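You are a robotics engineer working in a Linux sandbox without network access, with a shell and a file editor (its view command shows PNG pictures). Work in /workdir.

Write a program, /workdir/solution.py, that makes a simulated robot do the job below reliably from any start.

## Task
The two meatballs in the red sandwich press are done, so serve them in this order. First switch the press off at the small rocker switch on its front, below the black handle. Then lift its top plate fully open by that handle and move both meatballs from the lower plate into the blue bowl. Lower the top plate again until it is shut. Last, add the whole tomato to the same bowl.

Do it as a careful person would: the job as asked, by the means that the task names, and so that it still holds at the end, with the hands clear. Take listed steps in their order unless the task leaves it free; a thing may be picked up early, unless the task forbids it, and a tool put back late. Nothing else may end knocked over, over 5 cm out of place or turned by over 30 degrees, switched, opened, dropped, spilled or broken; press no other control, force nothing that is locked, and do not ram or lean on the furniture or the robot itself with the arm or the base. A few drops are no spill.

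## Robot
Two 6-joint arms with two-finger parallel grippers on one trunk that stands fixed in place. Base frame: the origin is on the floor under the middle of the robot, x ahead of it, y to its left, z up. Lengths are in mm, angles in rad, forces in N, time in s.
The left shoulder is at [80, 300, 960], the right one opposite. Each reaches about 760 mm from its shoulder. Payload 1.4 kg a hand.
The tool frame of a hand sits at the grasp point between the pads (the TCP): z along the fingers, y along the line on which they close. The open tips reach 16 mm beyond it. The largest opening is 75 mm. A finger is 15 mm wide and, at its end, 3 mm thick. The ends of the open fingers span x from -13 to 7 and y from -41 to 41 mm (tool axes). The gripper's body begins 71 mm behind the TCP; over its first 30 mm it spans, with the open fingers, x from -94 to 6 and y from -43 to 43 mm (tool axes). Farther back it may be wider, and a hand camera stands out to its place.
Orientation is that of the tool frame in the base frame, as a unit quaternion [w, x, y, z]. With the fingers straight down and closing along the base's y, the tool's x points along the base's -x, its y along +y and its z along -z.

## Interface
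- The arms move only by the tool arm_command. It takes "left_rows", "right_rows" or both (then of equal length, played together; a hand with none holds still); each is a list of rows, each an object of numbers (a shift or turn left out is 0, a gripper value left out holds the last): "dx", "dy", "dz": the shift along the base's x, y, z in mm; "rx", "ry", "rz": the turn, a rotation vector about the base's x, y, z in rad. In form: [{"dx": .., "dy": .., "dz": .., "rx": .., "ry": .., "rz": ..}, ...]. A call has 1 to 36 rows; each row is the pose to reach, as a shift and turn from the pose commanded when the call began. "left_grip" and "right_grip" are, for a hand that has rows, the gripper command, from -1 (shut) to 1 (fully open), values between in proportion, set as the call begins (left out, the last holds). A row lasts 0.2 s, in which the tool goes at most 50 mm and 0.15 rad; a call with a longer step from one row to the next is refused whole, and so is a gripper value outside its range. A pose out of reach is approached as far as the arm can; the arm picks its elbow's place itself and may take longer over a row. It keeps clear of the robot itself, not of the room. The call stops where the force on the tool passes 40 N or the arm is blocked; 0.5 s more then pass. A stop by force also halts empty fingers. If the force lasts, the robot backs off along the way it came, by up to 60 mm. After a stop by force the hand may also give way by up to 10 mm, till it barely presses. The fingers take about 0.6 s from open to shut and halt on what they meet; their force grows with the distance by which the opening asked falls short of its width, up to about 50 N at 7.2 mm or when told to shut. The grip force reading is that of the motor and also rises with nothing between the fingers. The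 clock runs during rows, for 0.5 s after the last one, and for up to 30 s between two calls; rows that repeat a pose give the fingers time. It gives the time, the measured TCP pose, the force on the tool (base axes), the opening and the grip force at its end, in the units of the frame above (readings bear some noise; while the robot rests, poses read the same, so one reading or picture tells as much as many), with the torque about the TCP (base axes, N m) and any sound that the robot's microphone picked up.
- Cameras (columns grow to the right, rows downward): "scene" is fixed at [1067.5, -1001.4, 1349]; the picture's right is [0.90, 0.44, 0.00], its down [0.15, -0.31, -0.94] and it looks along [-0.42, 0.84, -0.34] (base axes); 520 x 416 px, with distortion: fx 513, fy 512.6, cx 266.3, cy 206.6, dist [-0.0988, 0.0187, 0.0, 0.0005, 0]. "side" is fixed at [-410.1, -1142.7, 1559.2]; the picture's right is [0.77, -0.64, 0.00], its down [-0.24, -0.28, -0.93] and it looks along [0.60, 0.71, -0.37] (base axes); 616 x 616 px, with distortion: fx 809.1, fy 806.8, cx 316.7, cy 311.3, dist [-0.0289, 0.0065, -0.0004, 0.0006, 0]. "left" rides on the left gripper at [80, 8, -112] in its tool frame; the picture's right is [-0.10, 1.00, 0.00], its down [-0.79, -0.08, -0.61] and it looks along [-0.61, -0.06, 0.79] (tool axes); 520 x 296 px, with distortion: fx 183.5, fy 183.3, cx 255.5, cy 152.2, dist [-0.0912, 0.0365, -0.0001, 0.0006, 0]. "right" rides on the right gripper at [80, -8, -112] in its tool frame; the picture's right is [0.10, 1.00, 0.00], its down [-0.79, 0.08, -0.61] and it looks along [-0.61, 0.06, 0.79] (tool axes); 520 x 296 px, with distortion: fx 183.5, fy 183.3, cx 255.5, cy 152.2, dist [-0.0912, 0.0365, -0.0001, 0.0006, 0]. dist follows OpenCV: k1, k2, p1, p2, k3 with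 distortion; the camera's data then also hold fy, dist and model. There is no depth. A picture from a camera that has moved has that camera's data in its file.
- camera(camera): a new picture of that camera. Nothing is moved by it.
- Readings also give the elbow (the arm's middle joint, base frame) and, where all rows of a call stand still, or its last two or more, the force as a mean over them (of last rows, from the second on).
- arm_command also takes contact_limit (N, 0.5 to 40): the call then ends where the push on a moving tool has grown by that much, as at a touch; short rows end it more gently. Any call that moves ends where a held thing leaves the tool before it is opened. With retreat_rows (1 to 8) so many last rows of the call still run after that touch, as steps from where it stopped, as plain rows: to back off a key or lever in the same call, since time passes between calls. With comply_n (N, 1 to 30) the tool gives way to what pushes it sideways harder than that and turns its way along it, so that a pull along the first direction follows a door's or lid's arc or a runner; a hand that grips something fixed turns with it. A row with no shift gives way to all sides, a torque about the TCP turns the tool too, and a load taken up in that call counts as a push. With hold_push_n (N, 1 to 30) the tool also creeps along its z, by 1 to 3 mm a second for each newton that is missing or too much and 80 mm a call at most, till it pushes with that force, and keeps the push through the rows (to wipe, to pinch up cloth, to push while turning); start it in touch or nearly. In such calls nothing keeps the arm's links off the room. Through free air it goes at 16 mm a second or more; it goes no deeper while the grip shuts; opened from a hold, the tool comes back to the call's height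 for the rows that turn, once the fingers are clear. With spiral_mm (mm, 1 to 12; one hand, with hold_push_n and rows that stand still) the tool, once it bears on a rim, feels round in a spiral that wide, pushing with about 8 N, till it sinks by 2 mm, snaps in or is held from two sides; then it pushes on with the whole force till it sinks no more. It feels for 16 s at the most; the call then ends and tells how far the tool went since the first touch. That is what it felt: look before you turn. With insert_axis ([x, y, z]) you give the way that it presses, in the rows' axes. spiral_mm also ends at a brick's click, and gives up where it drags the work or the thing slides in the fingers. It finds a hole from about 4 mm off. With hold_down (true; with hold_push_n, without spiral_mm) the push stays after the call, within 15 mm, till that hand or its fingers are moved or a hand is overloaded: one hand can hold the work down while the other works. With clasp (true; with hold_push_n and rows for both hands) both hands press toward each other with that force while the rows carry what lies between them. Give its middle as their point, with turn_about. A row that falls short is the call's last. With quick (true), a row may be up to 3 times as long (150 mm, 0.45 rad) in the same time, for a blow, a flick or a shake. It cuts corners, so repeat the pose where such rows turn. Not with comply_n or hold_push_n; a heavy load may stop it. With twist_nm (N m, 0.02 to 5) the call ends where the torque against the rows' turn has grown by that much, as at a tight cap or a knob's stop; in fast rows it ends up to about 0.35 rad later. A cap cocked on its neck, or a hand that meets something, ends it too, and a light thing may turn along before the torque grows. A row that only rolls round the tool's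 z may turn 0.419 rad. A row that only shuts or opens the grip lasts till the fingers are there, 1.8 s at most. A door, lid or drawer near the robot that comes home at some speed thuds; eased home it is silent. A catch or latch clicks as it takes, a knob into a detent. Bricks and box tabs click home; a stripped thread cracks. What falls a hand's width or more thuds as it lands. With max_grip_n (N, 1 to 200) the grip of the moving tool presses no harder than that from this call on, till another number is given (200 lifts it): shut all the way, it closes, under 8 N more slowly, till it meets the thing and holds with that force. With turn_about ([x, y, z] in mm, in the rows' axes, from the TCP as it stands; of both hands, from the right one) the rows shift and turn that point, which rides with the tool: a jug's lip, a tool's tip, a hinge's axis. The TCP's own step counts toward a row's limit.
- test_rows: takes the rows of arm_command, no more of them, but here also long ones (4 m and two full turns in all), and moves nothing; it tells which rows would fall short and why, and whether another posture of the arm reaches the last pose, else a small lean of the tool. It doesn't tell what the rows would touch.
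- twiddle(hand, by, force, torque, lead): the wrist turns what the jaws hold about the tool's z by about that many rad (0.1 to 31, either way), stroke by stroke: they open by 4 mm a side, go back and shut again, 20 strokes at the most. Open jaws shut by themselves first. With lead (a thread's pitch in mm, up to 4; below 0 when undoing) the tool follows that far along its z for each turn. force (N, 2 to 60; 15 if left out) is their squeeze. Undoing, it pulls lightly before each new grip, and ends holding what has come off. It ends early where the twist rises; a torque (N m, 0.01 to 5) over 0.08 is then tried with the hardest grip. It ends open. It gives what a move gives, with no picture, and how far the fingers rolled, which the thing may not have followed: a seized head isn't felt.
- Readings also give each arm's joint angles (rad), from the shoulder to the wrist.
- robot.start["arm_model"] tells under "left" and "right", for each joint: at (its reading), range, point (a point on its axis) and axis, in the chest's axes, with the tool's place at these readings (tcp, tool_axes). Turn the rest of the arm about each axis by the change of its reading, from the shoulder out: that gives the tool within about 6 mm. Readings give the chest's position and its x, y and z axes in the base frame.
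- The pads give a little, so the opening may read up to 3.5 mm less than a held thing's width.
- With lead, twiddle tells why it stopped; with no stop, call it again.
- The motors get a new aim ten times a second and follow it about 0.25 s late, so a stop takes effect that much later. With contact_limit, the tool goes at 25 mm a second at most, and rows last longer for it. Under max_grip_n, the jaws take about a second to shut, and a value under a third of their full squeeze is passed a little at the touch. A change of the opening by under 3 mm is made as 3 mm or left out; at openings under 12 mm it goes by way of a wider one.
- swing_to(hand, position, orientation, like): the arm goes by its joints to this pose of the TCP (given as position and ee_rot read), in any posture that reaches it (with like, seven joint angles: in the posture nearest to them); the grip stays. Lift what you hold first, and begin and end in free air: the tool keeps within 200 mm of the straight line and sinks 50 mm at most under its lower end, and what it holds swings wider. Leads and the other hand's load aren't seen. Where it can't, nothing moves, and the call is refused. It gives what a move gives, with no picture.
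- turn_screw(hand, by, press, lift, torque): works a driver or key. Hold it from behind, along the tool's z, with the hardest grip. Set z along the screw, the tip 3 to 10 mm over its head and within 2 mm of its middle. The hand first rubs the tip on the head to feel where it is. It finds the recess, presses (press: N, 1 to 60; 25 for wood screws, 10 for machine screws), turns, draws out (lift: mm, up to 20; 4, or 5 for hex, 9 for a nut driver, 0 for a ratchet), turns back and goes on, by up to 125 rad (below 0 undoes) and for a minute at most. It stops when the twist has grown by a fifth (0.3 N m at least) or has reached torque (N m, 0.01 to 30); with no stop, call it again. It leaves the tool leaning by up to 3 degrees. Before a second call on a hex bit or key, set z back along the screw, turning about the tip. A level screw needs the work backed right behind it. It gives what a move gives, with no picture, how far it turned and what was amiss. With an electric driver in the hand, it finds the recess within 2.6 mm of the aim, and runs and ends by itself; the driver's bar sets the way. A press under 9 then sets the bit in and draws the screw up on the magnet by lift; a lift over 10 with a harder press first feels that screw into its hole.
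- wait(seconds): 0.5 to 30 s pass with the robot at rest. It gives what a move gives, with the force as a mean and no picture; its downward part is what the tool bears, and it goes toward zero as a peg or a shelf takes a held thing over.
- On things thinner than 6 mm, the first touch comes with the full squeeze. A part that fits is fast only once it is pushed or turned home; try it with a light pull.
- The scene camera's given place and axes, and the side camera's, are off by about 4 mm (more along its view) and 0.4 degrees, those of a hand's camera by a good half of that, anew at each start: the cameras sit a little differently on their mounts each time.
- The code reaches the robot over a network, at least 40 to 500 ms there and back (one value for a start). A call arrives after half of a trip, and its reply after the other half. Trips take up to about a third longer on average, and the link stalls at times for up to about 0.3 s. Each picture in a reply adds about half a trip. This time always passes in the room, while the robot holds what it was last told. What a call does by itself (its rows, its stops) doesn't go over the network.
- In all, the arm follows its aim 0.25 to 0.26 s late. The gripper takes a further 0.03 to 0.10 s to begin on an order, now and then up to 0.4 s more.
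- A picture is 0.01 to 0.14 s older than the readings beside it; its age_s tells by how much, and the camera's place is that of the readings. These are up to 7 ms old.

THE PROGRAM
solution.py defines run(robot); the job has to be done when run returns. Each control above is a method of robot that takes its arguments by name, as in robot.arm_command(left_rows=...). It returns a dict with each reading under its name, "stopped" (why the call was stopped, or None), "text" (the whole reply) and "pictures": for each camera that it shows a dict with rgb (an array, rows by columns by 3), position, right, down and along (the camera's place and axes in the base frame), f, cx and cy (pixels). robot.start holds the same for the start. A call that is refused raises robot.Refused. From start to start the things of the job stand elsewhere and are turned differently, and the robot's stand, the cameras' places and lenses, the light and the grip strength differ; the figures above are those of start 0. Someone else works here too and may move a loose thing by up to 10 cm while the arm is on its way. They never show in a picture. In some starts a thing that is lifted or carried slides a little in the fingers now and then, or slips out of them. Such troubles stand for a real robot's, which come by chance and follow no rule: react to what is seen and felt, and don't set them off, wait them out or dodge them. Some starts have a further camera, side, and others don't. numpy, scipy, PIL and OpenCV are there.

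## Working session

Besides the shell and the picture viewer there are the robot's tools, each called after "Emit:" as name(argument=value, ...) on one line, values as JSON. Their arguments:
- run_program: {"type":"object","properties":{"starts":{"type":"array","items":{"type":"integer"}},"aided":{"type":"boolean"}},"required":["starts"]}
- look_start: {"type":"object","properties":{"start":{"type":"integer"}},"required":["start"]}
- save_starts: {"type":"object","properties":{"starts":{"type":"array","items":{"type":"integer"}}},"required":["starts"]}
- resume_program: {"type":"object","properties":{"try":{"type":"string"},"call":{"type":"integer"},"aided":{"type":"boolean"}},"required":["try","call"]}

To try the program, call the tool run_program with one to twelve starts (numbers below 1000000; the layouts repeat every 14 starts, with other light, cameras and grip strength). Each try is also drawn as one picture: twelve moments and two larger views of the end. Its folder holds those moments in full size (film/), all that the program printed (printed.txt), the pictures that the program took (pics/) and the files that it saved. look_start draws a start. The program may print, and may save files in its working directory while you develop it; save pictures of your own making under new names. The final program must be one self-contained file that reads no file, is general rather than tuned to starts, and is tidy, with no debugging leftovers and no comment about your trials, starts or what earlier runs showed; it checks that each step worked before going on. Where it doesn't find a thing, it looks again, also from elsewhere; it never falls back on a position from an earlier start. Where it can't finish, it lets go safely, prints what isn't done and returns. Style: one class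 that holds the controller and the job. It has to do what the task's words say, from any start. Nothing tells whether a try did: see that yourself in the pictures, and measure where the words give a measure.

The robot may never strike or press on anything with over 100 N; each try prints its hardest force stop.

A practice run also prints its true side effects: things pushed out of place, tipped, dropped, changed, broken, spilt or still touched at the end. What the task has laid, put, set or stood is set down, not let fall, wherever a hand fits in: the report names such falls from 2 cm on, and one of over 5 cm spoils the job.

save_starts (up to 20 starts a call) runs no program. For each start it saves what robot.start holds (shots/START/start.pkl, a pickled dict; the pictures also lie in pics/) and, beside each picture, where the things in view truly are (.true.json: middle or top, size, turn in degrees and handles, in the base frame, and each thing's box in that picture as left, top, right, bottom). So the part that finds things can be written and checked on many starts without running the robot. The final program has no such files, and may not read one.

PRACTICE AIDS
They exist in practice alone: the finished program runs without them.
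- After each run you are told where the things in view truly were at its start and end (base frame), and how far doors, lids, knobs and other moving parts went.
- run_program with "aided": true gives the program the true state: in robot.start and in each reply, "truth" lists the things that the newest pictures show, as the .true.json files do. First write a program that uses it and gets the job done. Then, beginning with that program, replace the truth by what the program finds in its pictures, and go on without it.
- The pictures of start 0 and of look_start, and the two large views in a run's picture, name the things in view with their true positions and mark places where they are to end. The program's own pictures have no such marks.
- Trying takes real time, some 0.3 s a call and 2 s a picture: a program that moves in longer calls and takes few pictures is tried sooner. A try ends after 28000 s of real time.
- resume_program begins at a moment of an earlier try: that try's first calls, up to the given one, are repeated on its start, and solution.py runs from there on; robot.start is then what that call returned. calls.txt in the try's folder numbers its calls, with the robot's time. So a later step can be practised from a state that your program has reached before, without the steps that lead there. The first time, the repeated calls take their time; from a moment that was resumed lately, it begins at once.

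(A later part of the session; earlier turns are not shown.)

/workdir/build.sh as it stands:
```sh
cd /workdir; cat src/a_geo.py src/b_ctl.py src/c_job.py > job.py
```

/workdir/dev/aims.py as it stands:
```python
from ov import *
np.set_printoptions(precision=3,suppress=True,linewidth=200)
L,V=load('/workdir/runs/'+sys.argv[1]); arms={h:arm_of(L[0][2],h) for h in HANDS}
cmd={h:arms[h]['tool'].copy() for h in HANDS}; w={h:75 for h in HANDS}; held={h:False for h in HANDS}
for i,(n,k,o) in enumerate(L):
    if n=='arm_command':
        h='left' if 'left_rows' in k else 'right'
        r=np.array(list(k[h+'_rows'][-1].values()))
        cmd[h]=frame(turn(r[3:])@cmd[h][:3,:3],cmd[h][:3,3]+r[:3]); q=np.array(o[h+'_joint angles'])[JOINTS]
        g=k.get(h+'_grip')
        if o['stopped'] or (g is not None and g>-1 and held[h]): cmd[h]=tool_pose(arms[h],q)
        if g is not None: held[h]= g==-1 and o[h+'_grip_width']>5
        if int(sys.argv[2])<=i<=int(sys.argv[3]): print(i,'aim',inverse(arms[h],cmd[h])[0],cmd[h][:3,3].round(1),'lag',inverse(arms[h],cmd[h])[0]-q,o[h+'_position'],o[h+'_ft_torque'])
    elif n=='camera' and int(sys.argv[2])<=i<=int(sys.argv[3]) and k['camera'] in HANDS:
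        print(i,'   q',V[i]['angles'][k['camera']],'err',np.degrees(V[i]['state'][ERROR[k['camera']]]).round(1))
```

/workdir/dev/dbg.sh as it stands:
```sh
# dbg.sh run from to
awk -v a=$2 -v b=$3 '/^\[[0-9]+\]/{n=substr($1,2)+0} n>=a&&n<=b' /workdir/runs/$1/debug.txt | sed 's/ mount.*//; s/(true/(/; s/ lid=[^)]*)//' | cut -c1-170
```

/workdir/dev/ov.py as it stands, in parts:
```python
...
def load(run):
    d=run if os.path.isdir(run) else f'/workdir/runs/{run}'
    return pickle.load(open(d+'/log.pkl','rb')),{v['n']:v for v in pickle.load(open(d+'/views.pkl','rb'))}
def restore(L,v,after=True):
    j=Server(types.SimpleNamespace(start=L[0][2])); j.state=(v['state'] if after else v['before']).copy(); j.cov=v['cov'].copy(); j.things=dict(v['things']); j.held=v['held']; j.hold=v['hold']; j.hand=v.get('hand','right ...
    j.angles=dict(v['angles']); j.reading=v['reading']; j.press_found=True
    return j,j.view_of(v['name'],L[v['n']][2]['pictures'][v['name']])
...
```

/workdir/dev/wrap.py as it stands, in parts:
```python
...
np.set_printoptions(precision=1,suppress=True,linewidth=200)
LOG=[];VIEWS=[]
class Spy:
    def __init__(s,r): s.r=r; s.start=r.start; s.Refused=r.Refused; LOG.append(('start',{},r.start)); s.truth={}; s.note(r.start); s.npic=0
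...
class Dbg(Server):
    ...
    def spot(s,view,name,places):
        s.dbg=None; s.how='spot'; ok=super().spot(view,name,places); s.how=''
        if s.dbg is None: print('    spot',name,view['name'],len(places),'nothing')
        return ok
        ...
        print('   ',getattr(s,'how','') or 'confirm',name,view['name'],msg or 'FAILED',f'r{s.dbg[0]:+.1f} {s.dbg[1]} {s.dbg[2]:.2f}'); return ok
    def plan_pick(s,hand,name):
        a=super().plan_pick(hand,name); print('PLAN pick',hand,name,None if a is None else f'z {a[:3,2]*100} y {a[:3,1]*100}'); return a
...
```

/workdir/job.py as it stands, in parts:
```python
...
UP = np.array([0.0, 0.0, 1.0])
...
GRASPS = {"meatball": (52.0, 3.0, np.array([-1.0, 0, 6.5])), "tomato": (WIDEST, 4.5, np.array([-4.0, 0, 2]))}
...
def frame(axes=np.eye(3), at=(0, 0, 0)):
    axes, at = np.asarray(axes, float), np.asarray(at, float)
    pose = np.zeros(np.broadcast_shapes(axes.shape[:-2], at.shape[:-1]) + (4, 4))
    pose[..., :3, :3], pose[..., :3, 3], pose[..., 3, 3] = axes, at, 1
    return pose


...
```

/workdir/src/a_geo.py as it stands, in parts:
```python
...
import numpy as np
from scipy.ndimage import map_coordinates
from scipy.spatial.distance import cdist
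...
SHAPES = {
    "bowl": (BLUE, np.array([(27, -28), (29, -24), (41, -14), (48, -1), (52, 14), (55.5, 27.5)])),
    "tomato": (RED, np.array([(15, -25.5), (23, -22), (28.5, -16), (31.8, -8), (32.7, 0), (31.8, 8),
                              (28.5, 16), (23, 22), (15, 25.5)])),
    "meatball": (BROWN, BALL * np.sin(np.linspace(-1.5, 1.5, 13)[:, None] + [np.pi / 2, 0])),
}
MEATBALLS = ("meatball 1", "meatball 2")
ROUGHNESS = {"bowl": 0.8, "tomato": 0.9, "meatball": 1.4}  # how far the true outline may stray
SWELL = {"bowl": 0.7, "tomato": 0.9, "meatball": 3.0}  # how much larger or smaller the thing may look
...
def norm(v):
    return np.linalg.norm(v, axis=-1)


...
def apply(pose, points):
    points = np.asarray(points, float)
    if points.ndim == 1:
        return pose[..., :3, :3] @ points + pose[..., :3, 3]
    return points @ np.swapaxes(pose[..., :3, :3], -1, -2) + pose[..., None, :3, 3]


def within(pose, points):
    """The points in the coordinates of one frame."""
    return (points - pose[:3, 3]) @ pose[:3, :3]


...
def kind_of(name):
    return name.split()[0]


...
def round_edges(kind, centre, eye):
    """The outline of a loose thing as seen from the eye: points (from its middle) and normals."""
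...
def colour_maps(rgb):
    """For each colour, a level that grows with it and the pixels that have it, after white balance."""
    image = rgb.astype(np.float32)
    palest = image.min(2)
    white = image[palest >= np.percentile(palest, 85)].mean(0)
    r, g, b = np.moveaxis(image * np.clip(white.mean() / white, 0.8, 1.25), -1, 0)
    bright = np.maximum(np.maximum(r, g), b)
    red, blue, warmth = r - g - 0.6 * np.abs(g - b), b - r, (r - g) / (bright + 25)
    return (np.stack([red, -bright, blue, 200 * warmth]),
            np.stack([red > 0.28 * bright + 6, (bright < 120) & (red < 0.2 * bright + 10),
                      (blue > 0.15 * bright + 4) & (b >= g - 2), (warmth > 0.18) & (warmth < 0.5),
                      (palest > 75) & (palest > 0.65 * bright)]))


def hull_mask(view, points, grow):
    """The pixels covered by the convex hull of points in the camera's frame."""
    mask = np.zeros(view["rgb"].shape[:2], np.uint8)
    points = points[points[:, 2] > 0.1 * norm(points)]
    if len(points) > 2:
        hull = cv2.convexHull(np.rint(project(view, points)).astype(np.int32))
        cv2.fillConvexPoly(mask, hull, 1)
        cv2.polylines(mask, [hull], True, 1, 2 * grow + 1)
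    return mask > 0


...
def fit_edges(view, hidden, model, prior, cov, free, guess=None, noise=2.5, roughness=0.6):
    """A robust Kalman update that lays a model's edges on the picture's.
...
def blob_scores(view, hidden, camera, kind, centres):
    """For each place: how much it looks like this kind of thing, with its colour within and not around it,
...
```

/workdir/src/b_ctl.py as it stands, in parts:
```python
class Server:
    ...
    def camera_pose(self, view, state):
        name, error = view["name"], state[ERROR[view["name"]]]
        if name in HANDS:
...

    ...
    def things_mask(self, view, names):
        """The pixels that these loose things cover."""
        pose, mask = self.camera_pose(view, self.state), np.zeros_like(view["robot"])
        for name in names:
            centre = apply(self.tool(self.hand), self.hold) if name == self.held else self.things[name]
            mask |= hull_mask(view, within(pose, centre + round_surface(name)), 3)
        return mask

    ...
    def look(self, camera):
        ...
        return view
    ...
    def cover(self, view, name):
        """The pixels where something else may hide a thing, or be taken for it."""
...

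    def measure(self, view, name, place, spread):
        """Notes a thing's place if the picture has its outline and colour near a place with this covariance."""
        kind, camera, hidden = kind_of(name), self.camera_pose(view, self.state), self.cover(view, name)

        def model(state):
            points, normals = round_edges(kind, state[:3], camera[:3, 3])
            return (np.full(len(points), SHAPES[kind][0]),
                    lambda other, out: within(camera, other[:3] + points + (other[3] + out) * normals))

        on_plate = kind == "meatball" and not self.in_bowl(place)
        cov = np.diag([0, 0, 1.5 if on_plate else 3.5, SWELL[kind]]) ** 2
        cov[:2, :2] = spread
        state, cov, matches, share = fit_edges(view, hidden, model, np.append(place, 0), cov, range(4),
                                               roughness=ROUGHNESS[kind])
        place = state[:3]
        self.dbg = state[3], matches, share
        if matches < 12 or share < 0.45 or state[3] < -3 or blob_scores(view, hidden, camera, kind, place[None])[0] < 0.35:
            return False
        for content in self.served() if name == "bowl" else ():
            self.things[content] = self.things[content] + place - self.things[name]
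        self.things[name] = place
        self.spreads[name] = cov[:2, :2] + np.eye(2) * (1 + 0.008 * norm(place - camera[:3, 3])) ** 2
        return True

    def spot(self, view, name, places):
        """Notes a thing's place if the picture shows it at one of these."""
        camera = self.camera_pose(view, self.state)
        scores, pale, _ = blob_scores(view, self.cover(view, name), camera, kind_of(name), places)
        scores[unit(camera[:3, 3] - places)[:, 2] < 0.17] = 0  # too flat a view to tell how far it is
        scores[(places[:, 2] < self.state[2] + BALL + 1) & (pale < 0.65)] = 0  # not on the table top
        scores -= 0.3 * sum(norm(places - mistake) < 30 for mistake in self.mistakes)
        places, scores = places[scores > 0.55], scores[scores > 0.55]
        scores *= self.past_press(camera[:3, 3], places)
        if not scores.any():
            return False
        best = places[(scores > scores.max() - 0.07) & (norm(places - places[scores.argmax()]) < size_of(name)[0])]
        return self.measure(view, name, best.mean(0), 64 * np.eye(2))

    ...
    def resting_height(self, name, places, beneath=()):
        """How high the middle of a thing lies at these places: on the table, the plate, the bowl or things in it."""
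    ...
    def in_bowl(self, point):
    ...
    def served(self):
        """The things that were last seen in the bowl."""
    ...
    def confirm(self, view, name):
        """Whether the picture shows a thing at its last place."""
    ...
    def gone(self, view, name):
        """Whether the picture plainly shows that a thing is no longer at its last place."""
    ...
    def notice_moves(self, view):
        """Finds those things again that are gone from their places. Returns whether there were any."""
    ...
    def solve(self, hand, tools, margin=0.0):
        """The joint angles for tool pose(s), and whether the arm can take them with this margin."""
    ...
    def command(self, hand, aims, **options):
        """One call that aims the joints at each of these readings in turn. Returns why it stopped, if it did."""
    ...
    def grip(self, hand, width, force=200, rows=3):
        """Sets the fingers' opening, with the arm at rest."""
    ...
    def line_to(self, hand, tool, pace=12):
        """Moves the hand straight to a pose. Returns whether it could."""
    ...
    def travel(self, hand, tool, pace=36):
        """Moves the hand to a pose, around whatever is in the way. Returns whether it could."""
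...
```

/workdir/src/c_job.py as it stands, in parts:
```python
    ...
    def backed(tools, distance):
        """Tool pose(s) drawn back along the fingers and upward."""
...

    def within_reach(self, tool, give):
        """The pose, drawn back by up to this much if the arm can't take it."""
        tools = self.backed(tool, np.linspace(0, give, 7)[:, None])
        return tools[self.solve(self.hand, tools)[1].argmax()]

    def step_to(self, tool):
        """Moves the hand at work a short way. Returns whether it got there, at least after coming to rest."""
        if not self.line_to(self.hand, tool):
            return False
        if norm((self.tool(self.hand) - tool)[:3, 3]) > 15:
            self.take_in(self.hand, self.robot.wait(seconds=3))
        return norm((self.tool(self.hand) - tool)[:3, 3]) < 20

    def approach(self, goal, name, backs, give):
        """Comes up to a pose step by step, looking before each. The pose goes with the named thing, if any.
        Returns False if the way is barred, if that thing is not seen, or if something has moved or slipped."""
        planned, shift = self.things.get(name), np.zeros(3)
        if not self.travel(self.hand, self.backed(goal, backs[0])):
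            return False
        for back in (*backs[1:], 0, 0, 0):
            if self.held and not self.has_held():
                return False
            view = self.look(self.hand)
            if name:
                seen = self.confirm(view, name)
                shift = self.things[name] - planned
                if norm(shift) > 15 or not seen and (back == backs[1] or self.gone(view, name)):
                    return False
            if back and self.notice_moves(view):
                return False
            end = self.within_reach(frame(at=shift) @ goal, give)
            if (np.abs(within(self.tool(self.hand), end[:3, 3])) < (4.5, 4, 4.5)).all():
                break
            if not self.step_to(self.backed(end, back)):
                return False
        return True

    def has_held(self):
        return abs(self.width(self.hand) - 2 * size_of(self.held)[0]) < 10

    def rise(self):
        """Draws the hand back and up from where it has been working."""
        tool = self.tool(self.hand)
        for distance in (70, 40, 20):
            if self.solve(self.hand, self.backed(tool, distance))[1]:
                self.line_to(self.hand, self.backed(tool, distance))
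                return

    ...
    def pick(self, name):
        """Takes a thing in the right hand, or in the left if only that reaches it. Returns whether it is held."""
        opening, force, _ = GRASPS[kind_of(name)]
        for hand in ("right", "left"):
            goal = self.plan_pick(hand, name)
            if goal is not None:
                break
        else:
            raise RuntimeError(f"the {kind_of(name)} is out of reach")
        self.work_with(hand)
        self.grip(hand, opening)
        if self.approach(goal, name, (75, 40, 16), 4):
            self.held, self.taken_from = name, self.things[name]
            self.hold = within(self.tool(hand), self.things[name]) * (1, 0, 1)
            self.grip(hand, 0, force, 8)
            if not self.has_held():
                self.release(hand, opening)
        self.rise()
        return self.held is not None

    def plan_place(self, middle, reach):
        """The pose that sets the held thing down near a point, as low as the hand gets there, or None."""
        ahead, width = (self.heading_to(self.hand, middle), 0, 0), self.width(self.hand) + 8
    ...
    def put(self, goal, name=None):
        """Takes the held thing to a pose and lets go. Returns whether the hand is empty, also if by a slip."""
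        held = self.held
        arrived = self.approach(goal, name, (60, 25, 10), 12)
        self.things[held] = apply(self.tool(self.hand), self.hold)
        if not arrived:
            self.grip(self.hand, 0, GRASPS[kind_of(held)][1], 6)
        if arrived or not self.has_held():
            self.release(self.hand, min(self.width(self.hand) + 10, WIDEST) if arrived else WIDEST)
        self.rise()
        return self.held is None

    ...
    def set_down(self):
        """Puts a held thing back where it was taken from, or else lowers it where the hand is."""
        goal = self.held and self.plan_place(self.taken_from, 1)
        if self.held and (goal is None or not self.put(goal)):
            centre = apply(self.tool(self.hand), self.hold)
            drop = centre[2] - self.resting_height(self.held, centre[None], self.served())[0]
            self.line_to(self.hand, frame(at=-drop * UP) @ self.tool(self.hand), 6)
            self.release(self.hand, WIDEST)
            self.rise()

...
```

View /workdir/v/ov.png

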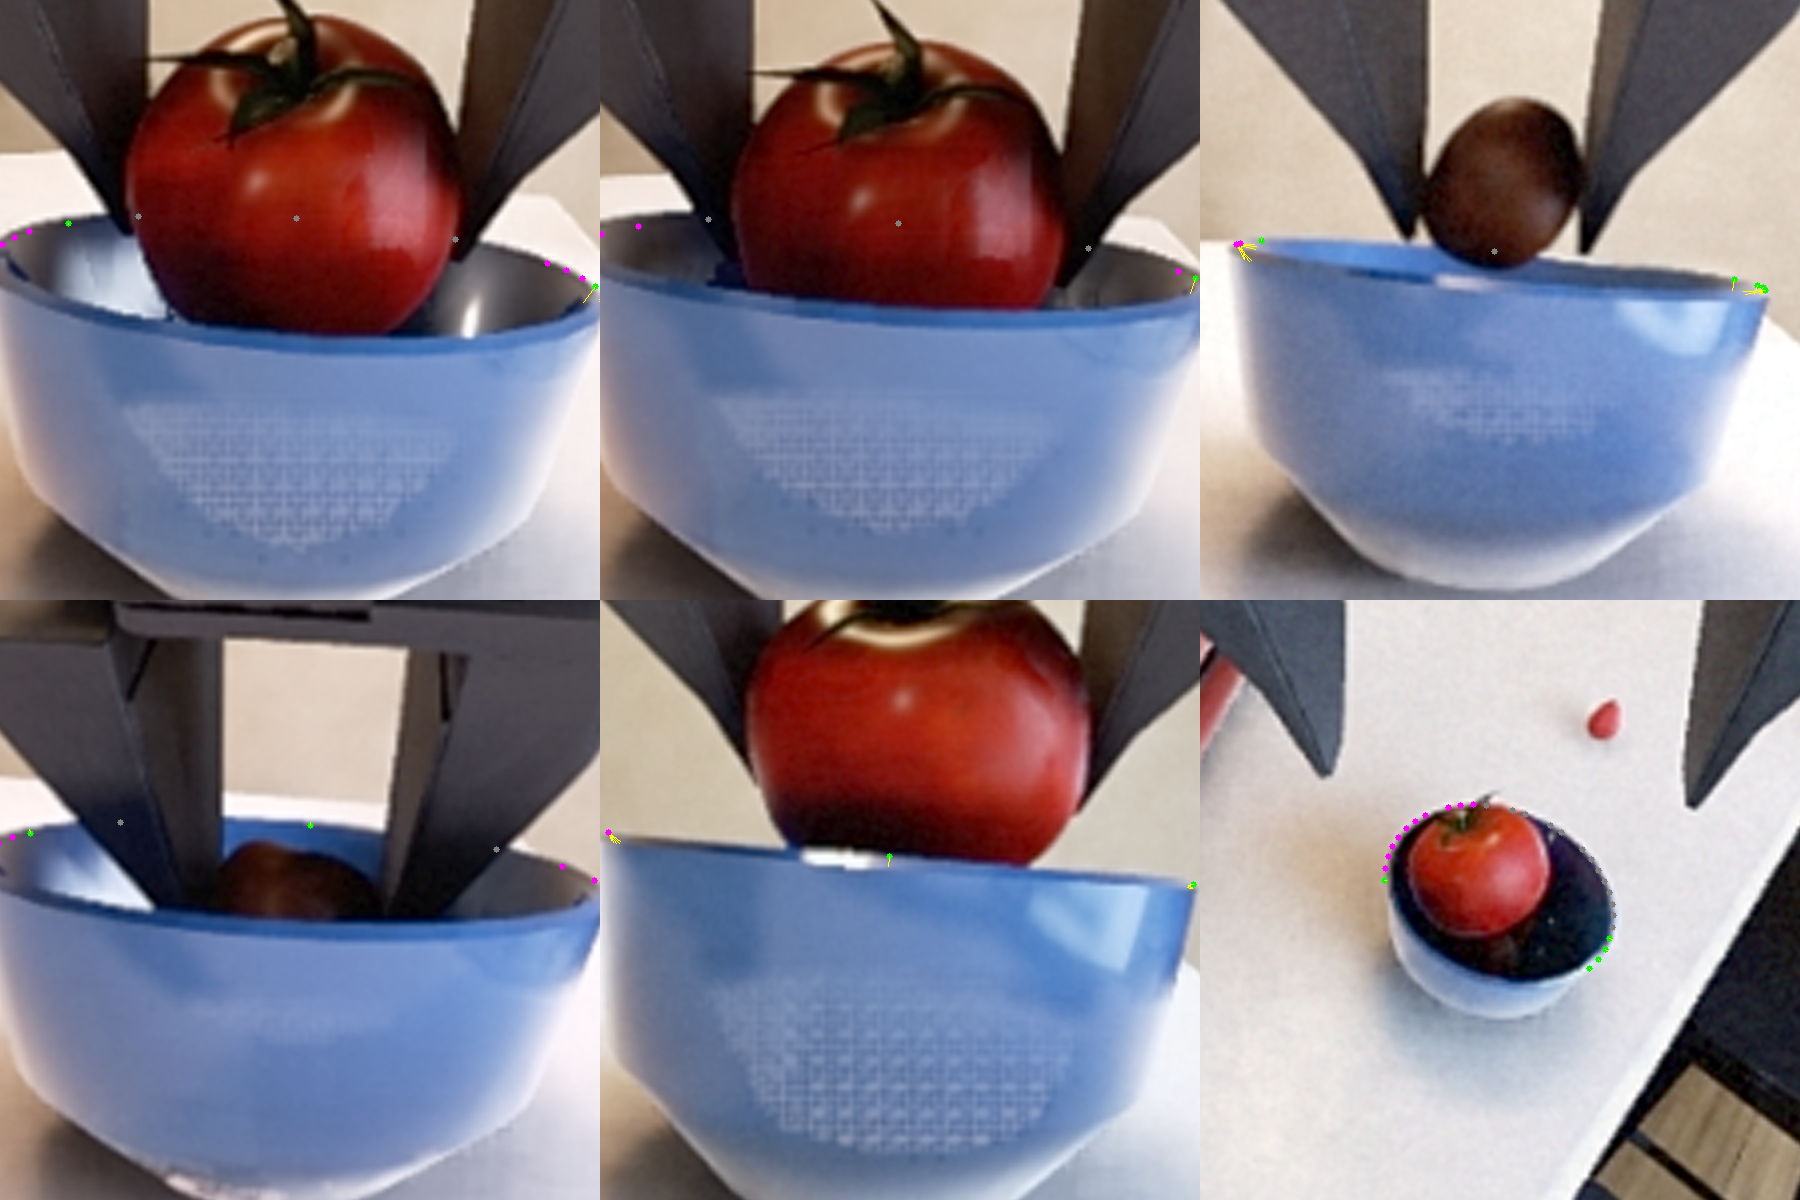

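```bash
cd /workdir; cp -r src src_v3; python - <<'E'
import re
p='src/a_geo.py'; s=open(p).read()
old=s[s.index("    red, blue, warmth = r - g"):s.index("def hull_mask")]
new='''    red, warmth = r - g - 0.6 * np.abs(g - b), (r - g) / (bright + 25)
    return (np.stack([red, -bright, b - 1.3 * r, 200 * warmth]),
            np.stack([red > 0.28 * bright + 6, (bright < 120) & (red < 0.2 * bright + 10),
                      (b - r > 0.15 * bright + 4) & (b >= g - 2) | (bright < 30) & (b > r - 4),
                      (warmth > 0.18) & (warmth < 0.5), (palest > 75) & (palest > 0.65 * bright)]))


'''
s=s.replace(old,new); open(p,'w').write(s)
p='src/b_ctl.py'; s=open(p).read()
old=s[s.index("    def measure(self"):s.index("    def spot(self")]
new='''    def fit_round(self, view, name, place, spread):
        """A thing's middle and its covariance, if the picture has its outline and colour near a place, or None."""
        kind, camera, hidden = kind_of(name), self.camera_pose(view, self.state), self.cover(view, name)

        def model(state):
            points, normals = round_edges(kind, state[:3], camera[:3, 3])
            return (np.full(len(points), SHAPES[kind][0]),
                    lambda other, out: within(camera, other[:3] + points + (other[3] + out) * normals))

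        state, cov, matches, share = fit_edges(view, hidden, model, np.append(place, 0),
                                               block_diag(spread, SWELL[kind] ** 2), range(4), roughness=ROUGHNESS[kind])
        place, swell = state[:3], state[3]
        if matches < 12 or share < 0.45 or swell < -3 or blob_scores(view, hidden, camera, kind, place[None])[0] < 0.35:
            return None
        return place, cov[:2, :2] + np.eye(2) * (1 + 0.008 * norm(place - camera[:3, 3])) ** 2

    def measure(self, view, name, place, spread):
        """Notes a resting thing's place if the picture shows it near a place with this covariance."""
        on_plate = name in MEATBALLS and not self.in_bowl(place)
        found = self.fit_round(view, name, place, block_diag(spread, (1.5 if on_plate else 3.5) ** 2))
        if found:
            for content in self.served() if name == "bowl" else ():
                self.things[content] = self.things[content] + found[0] - self.things[name]
            self.things[name], self.spreads[name] = found
        return bool(found)

    def see_held(self, view):
        """Corrects where in the hand the held thing is."""
        tool = self.tool(self.hand)
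        found = self.fit_round(view, self.held, apply(tool, self.hold), tool[:3, :3] * (16, 2, 16) @ tool[:3, :3].T)
        if found:
            self.hold = within(tool, found[0]) * (1, 0, 1)

'''
s=s.replace(old,new); open(p,'w').write(s)
p='src/a_geo.py'; s=open(p).read()
s=s.replace("from scipy.ndimage import","from scipy.linalg import block_diag\nfrom scipy.ndimage import"); open(p,'w').write(s)
p='dev/wrap.py'; s=open(p).read()
s=s.replace("LOG=[];VIEWS=[]\n","""LOG=[];VIEWS=[];LAST=[None]
_fe=job.fit_edges
def fe(*a,**k):
    r=_fe(*a,**k)
    if len(r[0])==4: LAST[0]=r[0][3],r[2],r[3]
    return r
job.fit_edges=fe
""")
s=s.replace("s.dbg=None; s.how='spot'","LAST[0]=None; s.how='spot'").replace("if s.dbg is None","if LAST[0] is None").replace("s.dbg[","LAST[0][")
s=s.replace("    def plan_pick(","""    def see_held(s,view):
        h=s.hold; super().see_held(view); print('    held',h,'->',s.hold,LAST[0][1:])
    def plan_pick(""")
open(p,'w').write(s)
E
sh build.sh; cd dev; cat > held.py <<'E'
from ov import *
import glob,wrap
from wrap import true_press
np.set_printoptions(precision=0,suppress=True)
E0=[];E1=[]
for d in sorted(glob.glob('/workdir/runs/016*')):
    L,V=load(d); out=''; hold=None; print(d[-8:])
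    for n,v in V.items():
        if v['name']!='right': continue
        if not v['held']:
            if out: print(out)
            out=''; hold=None; continue
        j,view=restore(L,v)
        if hold is None: out=f"  {v['held'][:6]} {j.hold[::2]}:"; hold=j.hold
        j.hold=hold; j.see_held(view); ok=j.hold is not hold; hold=j.hold
        tr=L[n][2]['truth']; b=[np.array(t['centre']) for t in tr if 'bowl' in t['name']]; c=[np.array(t['centre']) for t in tr if t['name']==kind_of(v['held'])]
        T=j.tool('right'); out+=f" {hold[::2] if ok else '--'}"
        if b and c:
            c=min(c,key=lambda x:norm(x-T[:3,3]))-b[0]
            e0=apply(T,v['hold'])-j.things['bowl']-c; e1=apply(T,hold)-j.things['bowl']-c
            E0.append((*e0,v['held']=='tomato'));E1.append((*e1,v['held']=='tomato')); out+=f'({e0[2]:.0f}>{e1[2]:.0f})'
np.set_printoptions(precision=1)
for E in (E0,E1):
    E=np.array(E)
    for t in (0,1): print(t,E[E[:,3]==t].mean(0),E[E[:,3]==t].std(0))
E
python held.py
```

```text
6_start0
  meatba [-2.  4.]: [-3.  4.](1>1) [-4.  2.](-4>-1) --(-5>-3) --(-5>-2)
  meatba [-6.  5.]: [-5.  5.](2>1) --(-0>-1) --(0>-0) --(-1>-1)
  tomato [-4. -1.]: [-2. -1.](-0>-2) --(-1>-3) --(-2>-4) --(-2>-3) --(-1>-3)
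6_start1
  meatba [-1.  8.]: [-2.  7.](-2>-1) [-4.  6.](-0>4) --(-1>3) --(-1>3)
  meatba [-3.  4.]: [2. 8.](9>3) --(7>1) --(8>2) --(8>1) --(8>1)
  tomato [-3.  1.]: --(3>3) --(-0>-0) --(2>2) --(1>1) --(1>1)
_start10
  meatba [3. 7.]: [-2.  4.](-4>2) [-2.  3.](-7>-1) --(-7>-1) --(-7>-0) --(-6>0)
  meatba [3. 9.]: [-1.  6.](-6>-1) --(-8>-4) --(-7>-3) --(-7>-3) --(-8>-3)
  tomato [-3.  4.]: [-1.  4.](-1>-2) [-1.  3.](-0>-1) [-2.  2.](0>0) [-2.  2.](0>1)
_start12
  meatba [0. 2.]: [0. 2.](4>4) [-1.  1.](-1>1) --(-1>1) --(-1>1)
  meatba [-0.  7.]: [-1.  6.](-0>1) [-1.  6.](-3>-1) --(-1>1) --(-3>-1)
  tomato [-5.  3.]: --(1>1) [-6.  4.](-0>-0) --(2>2) --(0>0)
_start13
  meatba [2. 6.]: [-4.  3.](-9>-2) --(-10>-3) --(-9>-2) --(-9>-3)
  meatba [-5.  2.]: [-0.  5.](4>-1) --(3>-2) --(3>-2) --(4>-2)
  tomato [-0.  3.]: [4. 6.](6>0) [3. 6.](5>-0) --(8>2) --(6>0) --(6>0)
6_start2
  meatba [-4.  4.]: [-4.  3.](1>1) [-4.  3.](-1>-1) --(-0>0) --(-1>-0) --(-1>-0)
  meatba [2. 9.]: [-1.  8.](-5>-2) --(-6>-3) --(-7>-4) --(-6>-3)
  tomato [-2.  3.]: [-3.  2.](-2>-0) [-3.  3.](-2>-0) [-3.  3.](-3>-2) [-4.  4.](-1>-1)
6_start3
  meatba [-3.  2.]: [-2.  2.](3>2) [-2.  2.](4>4) [-3.  2.](5>5) --(4>5)
  meatba [-1.  5.]: [0. 6.](4>2) --(5>3) --(5>4) --(4>3) --(5>3)
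  tomato [-6.  2.]: [-6.  2.](-1>-1) [-6.  1.](-0>0) [-6.  1.](-0>1) [-7.  1.](-1>0)
6_start4
  meatba [-0.  7.]: [-3.  5.](-5>-1) [-4.  4.](-6>-2) [-4.  4.](-6>-2) [-5.  3.](-6>-0) --(-6>-0)
  meatba [-3.  9.]: [-7.  6.](-5>-1) [-7.  6.](-6>-1) [-8.  5.](-5>-0) --(-5>-0)
  tomato [-6.  1.]: [-6.  1.](0>1) [-6.  1.](-2>-2) [-6.  1.](-2>-1) [-6.  0.](-2>-1)
6_start5
  meatba [2. 4.]: [12. 10.](16>5) --(14>4) --(13>2) --(13>2) --(14>3)
  meatba [1. 8.]: [1. 9.](3>2) --(2>1) --(1>1) --(2>1)
  tomato [-7.  2.]: [-5.  2.](2>1) [-5.  1.](0>0) [-6.  1.](0>1) [-6.  1.](1>1)
6_start7
  meatba [7. 8.]: [3. 6.](-3>2) [-1.  4.](-5>4) --(-3>6)
  meatba [-3.  5.]: [1. 7.](6>2) [1. 8.](5>-0) --(5>1) --(7>3)
  tomato [-7.  2.]: [-4.  2.](1>-2) --(2>-1) --(3>-0) --(3>0) --(4>1)
6_start8
  meatba [6. 7.]: [10.  9.](8>3) --(5>0) --(6>1) --(5>-0)
  meatba [-2.  7.]: [-3.  6.](-2>1) [-6.  4.](-2>2) --(-2>3) --(-2>3) --(-2>3)
  tomato [-2.  2.]: [-1. -0.](-1>0) [-1. -1.](-2>-1) [-3. -1.](-1>2) [-3. -0.](-1>1) --(1>3)
6_start9
  meatba [-1.  8.]: [-3.  6.](-1>1) --(-3>-0) --(-3>-1) --(-2>0)
  meatba [1. 7.]: [-2.  4.](-1>3) [-5.  3.](-4>4) --(-5>3) --(-1>7)
  tomato [-0.  3.]: [-3.  2.](-4>-1) [-3.  2.](-4>-1) --(-4>-1) --(-1>2)
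0 [-2.9 -0.2 -0.2  0. ] [3.6 2.  5.7 0. ]
1 [-1.   0.9  0.3  1. ] [1.9 1.4 2.5 0. ]
0 [-2.8 -0.2  0.7  0. ] [3.8 2.1 2.4 0. ]
1 [-1.4  0.9 -0.1  1. ] [1.7 1.4 1.5 0. ]
```

```bash
cd /workdir; grep -c "n=0" runs/016*/debug.txt; python - <<'E'
p='src/c_job.py'; s=open(p).read()
old=s[s.index("    def within_reach(self"):s.index("    def has_held(self")]
new='''    def within_reach(self, tool, give):
        """The pose, drawn back along the fingers by up to this much if the arm can't take it."""
        tools = tool @ frame(at=np.linspace(0, -give, 7)[:, None] * UP)
        return tools[self.solve(self.hand, tools)[1].argmax()]

    def step_to(self, tool):
        """Moves the hand at work a short way, and back at once if it meets something. Returns whether it got there."""
        before = self.aims[self.hand]
        if self.line_to(self.hand, tool) and norm((self.tool(self.hand) - tool)[:3, 3]) < 15:
            return True
        self.command(self.hand, np.linspace(self.aims[self.hand], before, 4)[1:])
        return False

    def approach(self, goal, name, backs, give):
        """Comes up to a pose step by step, looking before each. The pose goes with the named thing, if any.
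        Returns False if the way is barred, if that thing is not seen, or if something has moved or slipped."""
        planned, hold, shift = self.things.get(name), self.hold, np.zeros(3)
        if not self.travel(self.hand, self.backed(goal, backs[0])):
            return False
        for back in (*backs[1:], 0, 0, 0):
            if self.held and not self.has_held():
                return False
            view, sunk = self.look(self.hand), 0
            if self.held:
                self.see_held(view)
                sunk = max(goal[2, :3] @ (hold - self.hold), 0)
            if name:
                seen = self.confirm(view, name)
                shift = self.things[name] - planned
                if norm(shift) > 15 or not seen and (back == backs[1] or self.gone(view, name)):
                    return False
            if back and self.notice_moves(view):
                return False
            end = self.within_reach(frame(at=shift + sunk * UP) @ goal, give)
            if (np.abs(within(self.tool(self.hand), end[:3, 3])) < (3.5, 4, 4.5)).all():
                break
            if not self.step_to(self.backed(end, back)):
                return bool(self.held) and not back  # in the last step, what is held has touched down
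        return True

'''
s=s.replace(old,new)
s=s.replace('''    def rise(self):''','''    def held_place(self):
        return apply(self.tool(self.hand), self.hold)

    def fall(self):
        """How far the held thing is above what lies beneath it."""
        place = self.held_place()
        return place[2] - self.resting_height(self.held, place[None], self.served())[0]

    def rise(self):''')
s=s.replace('''        self.rise()
        return self.held is not None
''','''        self.rise()
        if self.held:
            self.see_held(self.look(hand))
        return self.held is not None
''')
s=s.replace('''        held = self.held
        arrived = self.approach(goal, name, (60, 25, 10), 12)
        self.things[held] = apply(self.tool(self.hand), self.hold)
        if not arrived:
            self.grip(self.hand, 0, GRASPS[kind_of(held)][1], 6)
''','''        arrived = self.approach(goal, name, (60, 25, 10), 12) and self.fall() < 42
        self.things[self.held] = self.held_place()
        if not arrived:
            self.grip(self.hand, 0, GRASPS[kind_of(self.held)][1], 6)
''')
s=s.replace('''            centre = apply(self.tool(self.hand), self.hold)
            drop = centre[2] - self.resting_height(self.held, centre[None], self.served())[0]
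            self.line_to(self.hand, frame(at=-drop * UP) @ self.tool(self.hand), 6)
''','''            self.line_to(self.hand, frame(at=-self.fall() * UP) @ self.tool(self.hand), 6)
''')
open(p,'w').write(s)
p='src/b_ctl.py'; s=open(p).read()
s=s.replace("centre = apply(self.tool(self.hand), self.hold) if name == self.held else","centre = self.held_place() if name == self.held else")
s=s.replace("found = self.fit_round(view, self.held, apply(tool, self.hold), tool","found = self.fit_round(view, self.held, self.held_place(), tool")
open(p,'w').write(s)
E
sh build.sh; sh dev/dbg.sh 016_start4 85 112
```

```text
runs/016_start0/debug.txt:2
runs/016_start1/debug.txt:0
runs/016_start10/debug.txt:0
runs/016_start12/debug.txt:0
runs/016_start13/debug.txt:0
runs/016_start2/debug.txt:0
runs/016_start3/debug.txt:0
runs/016_start4/debug.txt:0
runs/016_start5/debug.txt:0
runs/016_start7/debug.txt:1
runs/016_start8/debug.txt:0
runs/016_start9/debug.txt:0
[85] t=136.5 right n=3 p=[ 440.1   15.3 1057.8] F=[ 2.2  1.2 -0.3] w=51.9 f=0.0 
[86] t=140.3 right n=16 p=[487.4 124.4 904.4] F=[-6.8 -6.2 -1.5] w=51.9 f=0.0 
[87] look right [(63, 0.84)] tool@press [  -9.5 -105.   156.9] jump [ 0.4 -1.1 -2.1] [-0.4 -0.3  0.1]
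    confirm meatball 2 right @press [-12.8 -77.1  74.8] err [ 1.   3.6 -0.2] r+2.2 43 0.90
[88] t=142.4 right n=5 p=[497.6 132.8 869.6] F=[-6.  -5.9 -0.7] w=51.9 f=0.0 
[89] look right [(72, 0.92)] tool@press [ -9.7 -92.3 121.8] jump [ 1.  -0.2 -0.7] [-0.2 -0.1 -0. ]
    confirm meatball 2 right @press [-12.5 -76.6  74.7] err [ 1.2  4.1 -0.3] r+2.1 44 0.92
[90] t=144.6 right n=4 p=[505.2 142.1 847.3] F=[4.1 3.4 0.3] w=51.9 f=0.0 
[91] look right [(70, 0.88)] tool@press [-11.2 -81.   98.5] jump [ 2.2 -0.3 -1.8] [-0.3 -0.1 -0.1]
    confirm meatball 2 right @press [-12.4 -76.   74.9] err [ 1.4  4.7 -0.1] r+1.8 41 0.85
[92] t=147.1 right n=8 p=[493.  128.5 921.9] F=[-1.9 -1.5 -1.3] w=51.9 f=0.1 
[93] t=148.6 right n=3 p=[492.3 127.5 917. ] F=[ 1.2  1.5 -0.6] w=75.0 f=0.1 
[94] t=151.4 right n=10 p=[ 521.6 -119.7  977.2] F=[-3.6 -0.2 -2.4] w=75.0 f=0.1 
[95] look right [(156, 0.92)] tool@press [ 205.  -216.6  233.6] jump [-0.7  3.5  3.2] [ 0.7 -0.3  0. ]
    confirm bowl right @press [ 255.9 -167.2   26.8] err [ 2.3  0.7 -1.2] r-0.2 34 0.97
    spot meatball 1 right @press [ 254.6 -168.    20.7] err [ 2.4  3.6 -0.3] r-0.3 42 0.88
    spot meatball 2 right 1089 nothing
[96] t=154.3 right n=9 p=[ 372.4   33.5 1038.4] F=[6.2 6.2 3.9] w=75.0 f=0.1 
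[97] look right [(110, 0.92)] tool@press [  -3.4 -251.9  294.7] jump [-0.9 -1.3  0.3] [-0.1  0.1 -0. ]
    spot meatball 2 right @press [-12.6 -77.8  74.5] err [ 1.2  2.9 -0.5] r+3.6 47 0.98
   search merit 4.3 cpu 2.7
PLAN pick right meatball 2 z [ 39.1  38.5 -83.6] y [-70.1  71.3   0. ]
[98] t=158.7 right n=3 p=[ 372.7   33.2 1038.3] F=[5.  3.9 2.4] w=51.9 f=0.1 
[99] t=161.0 right n=8 p=[490.8 124.  901.8] F=[1.8 2.  1.5] w=51.9 f=0.1 
[100] look right [(63, 0.85)] tool@press [  -8.7 -102.8  153.9] jump [ 0.8 -0.4 -4.5] [-0.5 -0.2  0.2]
    confirm meatball 2 right @press [-14.2 -77.1  74.7] err [-0.4  3.6 -0.3] r+2.1 43 0.90
[101] t=163.0 right n=5 p=[496.3 133.7 866.1] F=[6.5 5.8 1.6] w=51.9 f=0.0 
[102] look right [(69, 0.85)] tool@press [-11.1 -91.8 117.4] jump [ 2.4  0.7 -0.9] [-0.1 -0.1 -0.1]
    confirm meatball 2 right @press [-15.3 -76.4  74.8] err [-1.6  4.3 -0.2] r+1.8 39 0.81
[103] t=164.6 right n=3 p=[499.8 139.  842.4] F=[-6.2 -6.9 -0.3] w=51.9 f=0.2 
[104] look right [(76, 0.86)] tool@press [-12.9 -86.6  93.7] jump [ 0.5  0.4 -0. ] [ 0.  -0.1  0.1]
    confirm meatball 2 right @press [-15.9 -75.9  74.9] err [-2.1  4.8 -0.1] r+1.6 39 0.81
[105] t=166.2 right n=3 p=[501.3 142.3 828.3] F=[-11.5 -10.7  -1. ] w=51.9 f=0.1 
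[106] look right [(75, 0.85)] tool@press [-14.5 -82.7  80.3] jump [0.6 0.8 0. ] [ 0.1 -0.   0.1]
    confirm meatball 2 right @press [-16.1 -75.2  75. ] err [-2.3  5.5 -0. ] r+1.0 39 0.81
[107] t=170.2 right n=8 p=[501.9 144.  822.8] F=[5.6 4.7 1. ] w=31.5 f=2.9 
[108] t=172.5 right n=8 p=[482.7 124.3 878.4] F=[6.8 6.6 0. ] w=31.5 f=2.1 
[109] t=173.9 left n=3 p=[ 706.3  345.8 1102.7] F=[-6.8 -0.2 -2.3] w=54.6 f=0.0 
[110] t=176.1 left n=8 p=[ 655.1  316.9 1116.2] F=[ 6.6 -1.   3.3] w=54.6 f=0.1 
[111] t=177.6 left n=3 p=[ 654.4  317.  1116.6] F=[ 6.3 -0.5  2.4] w=74.6 f=0.1 
[112] t=182.0 left n=19 p=[352.7 411.4 990.9] F=[5.7 1.2 2.1] w=74.6 f=0.0 
   search merit -9.5 cpu 2.5
PLAN place z [ 50.8  10.6 -85.5] y [-20.2  97.9   0.2] at [25.9  5.2  8.8] hold [-3.5  0.   8.7]
```

```bash
cd /workdir; grep -B4 -A2 "n=0" runs/016_start0/debug.txt | sed 's/ mount.*//; s/ lid=[^)]*)//' | cut -c1-170; cd dev; python aims.py 016_start0 75 84 | cut -c1-200
```

```text
[111] t=191.7 right n=3 p=[ 759.4 -120.9  814.3] F=[-12.5  -3.    0.9] w=31.8 f=5.1 
[112] look right [(66, 0.86)] tool@press [317.2 -60.6  55.5] jump [-0.6  0.6 -1. ] [-0.1  0.1  0. ]
    confirm bowl right @press [321.1 -49.9  26.4] err [ 2.1  3.7 -1.6] r-0.1 28 1.00
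[113] t=193.3 right n=2 p=[ 769.2 -117.4  822.1] F=[-15.5  -3.7   2.2] w=31.8 f=4.8 
[114] t=197.0 right n=0 p=[ 764.6 -118.6  811.6] F=[-14.1  -4.6   2.2] w=31.8 f=5.0 
[115] look right [(64, 0.83)] tool@press [316.5 -55.2  53.1] jump [-1.1  1.  -0.5] [-0.   0.1  0.1]
    confirm bowl right @press [319.3 -47.1  25.2] err [ 0.4  6.5 -2.8] r-0.3 20 0.71
--
[168] t=301.5 right n=3 p=[ 766.7 -122.1  821.8] F=[-19.5  -3.9   2.7] w=62.6 f=3.2 
[169] look right [(58, 0.98)] tool@press [320.2 -55.8  65.2] jump [0.1 1.6 2.1] [ 0.2 -0.2  0.1]
    confirm bowl right @press [320.4 -49.6  27.6] err [ 2.3  3.4 -0.4] r-0.0 26 0.93
[170] t=303.1 right n=2 p=[ 782.8 -115.6  844.5] F=[-12.9  -3.    3.1] w=62.6 f=3.4 
[171] t=306.9 right n=0 p=[ 775.2 -117.4  824.2] F=[-14.1  -3.8   2.2] w=62.6 f=2.8 
[172] look right [(41, 0.75)] tool@press [319.  -46.6  66.9] jump [-2.6  2.   2. ] [0.2 0.  0.4]
    confirm bowl right @press [319.3 -50.2  27.1] err [ 1.2  2.8 -0.9] r+0.1 15 0.54
75 aim [ 0.248  1.113  1.025 -0.151  1.515  0.024] [ 733.3 -119.1  858.3] lag [-0.002  0.013  0.004 -0.015 -0.003 -0.002] [733.7, -117.5, 867.0] [0.01, -0.01, -0.06]
76    q [ 0.251  1.101  1.015 -0.133  1.521  0.025] err [ 0.3  1.3 -1.8  4.4  0.4 -2.1]
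77 aim [ 0.232  1.274  0.827 -0.104  1.506  0.019] [ 752.4 -124.2  826.4] lag [-0.005  0.017 -0.023  0.016 -0.005 -0.005] [751.8, -122.0, 831.3] [0.02, 0.0, -0.08]
78    q [ 0.237  1.259  0.843 -0.117  1.514  0.023] err [ 0.2  1.3 -1.8  4.5  0.4 -2. ]
79 aim [ 0.231  1.38   0.654 -0.025  1.505  0.015] [ 761.7 -122.9  813.1] lag [-0.003  0.008 -0.023  0.01  -0.001 -0.004] [759.6, -121.1, 810.5] [0.01, -0.09, -0.05]
80    q [ 0.234  1.377  0.661 -0.028  1.508  0.019] err [ 0.3  1.6 -1.8  4.5  0.3 -2. ]
81 aim [ 0.241  1.433  0.568 -0.001  1.524  0.024] [ 765.8 -117.4  809.1] lag [ 0.004  0.012 -0.02   0.008  0.009  0.001] [765.4, -118.5, 810.5] [0.02, -0.11, 0.06]
82    q [0.238 1.427 0.571 0.001 1.517 0.022] err [ 0.2  1.5 -1.9  4.5  0.2 -1.9]
83 aim [0.239 1.433 0.552 0.01  1.522 0.023] [ 767.4 -118.2  813.8] lag [ 0.  0.  0. -0. -0.  0.] [767.8, -117.8, 813.8] [-0.04, 0.0, 0.05]
84 aim [ 0.234  1.055  1.06  -0.128  1.516  0.02 ] [ 730.6 -130.   877.4] lag [-0.003 -0.022  0.004 -0.009 -0.004 -0.001] [728.3, -128.8, 862.7] [0.02, 0.09, 0.04]
```

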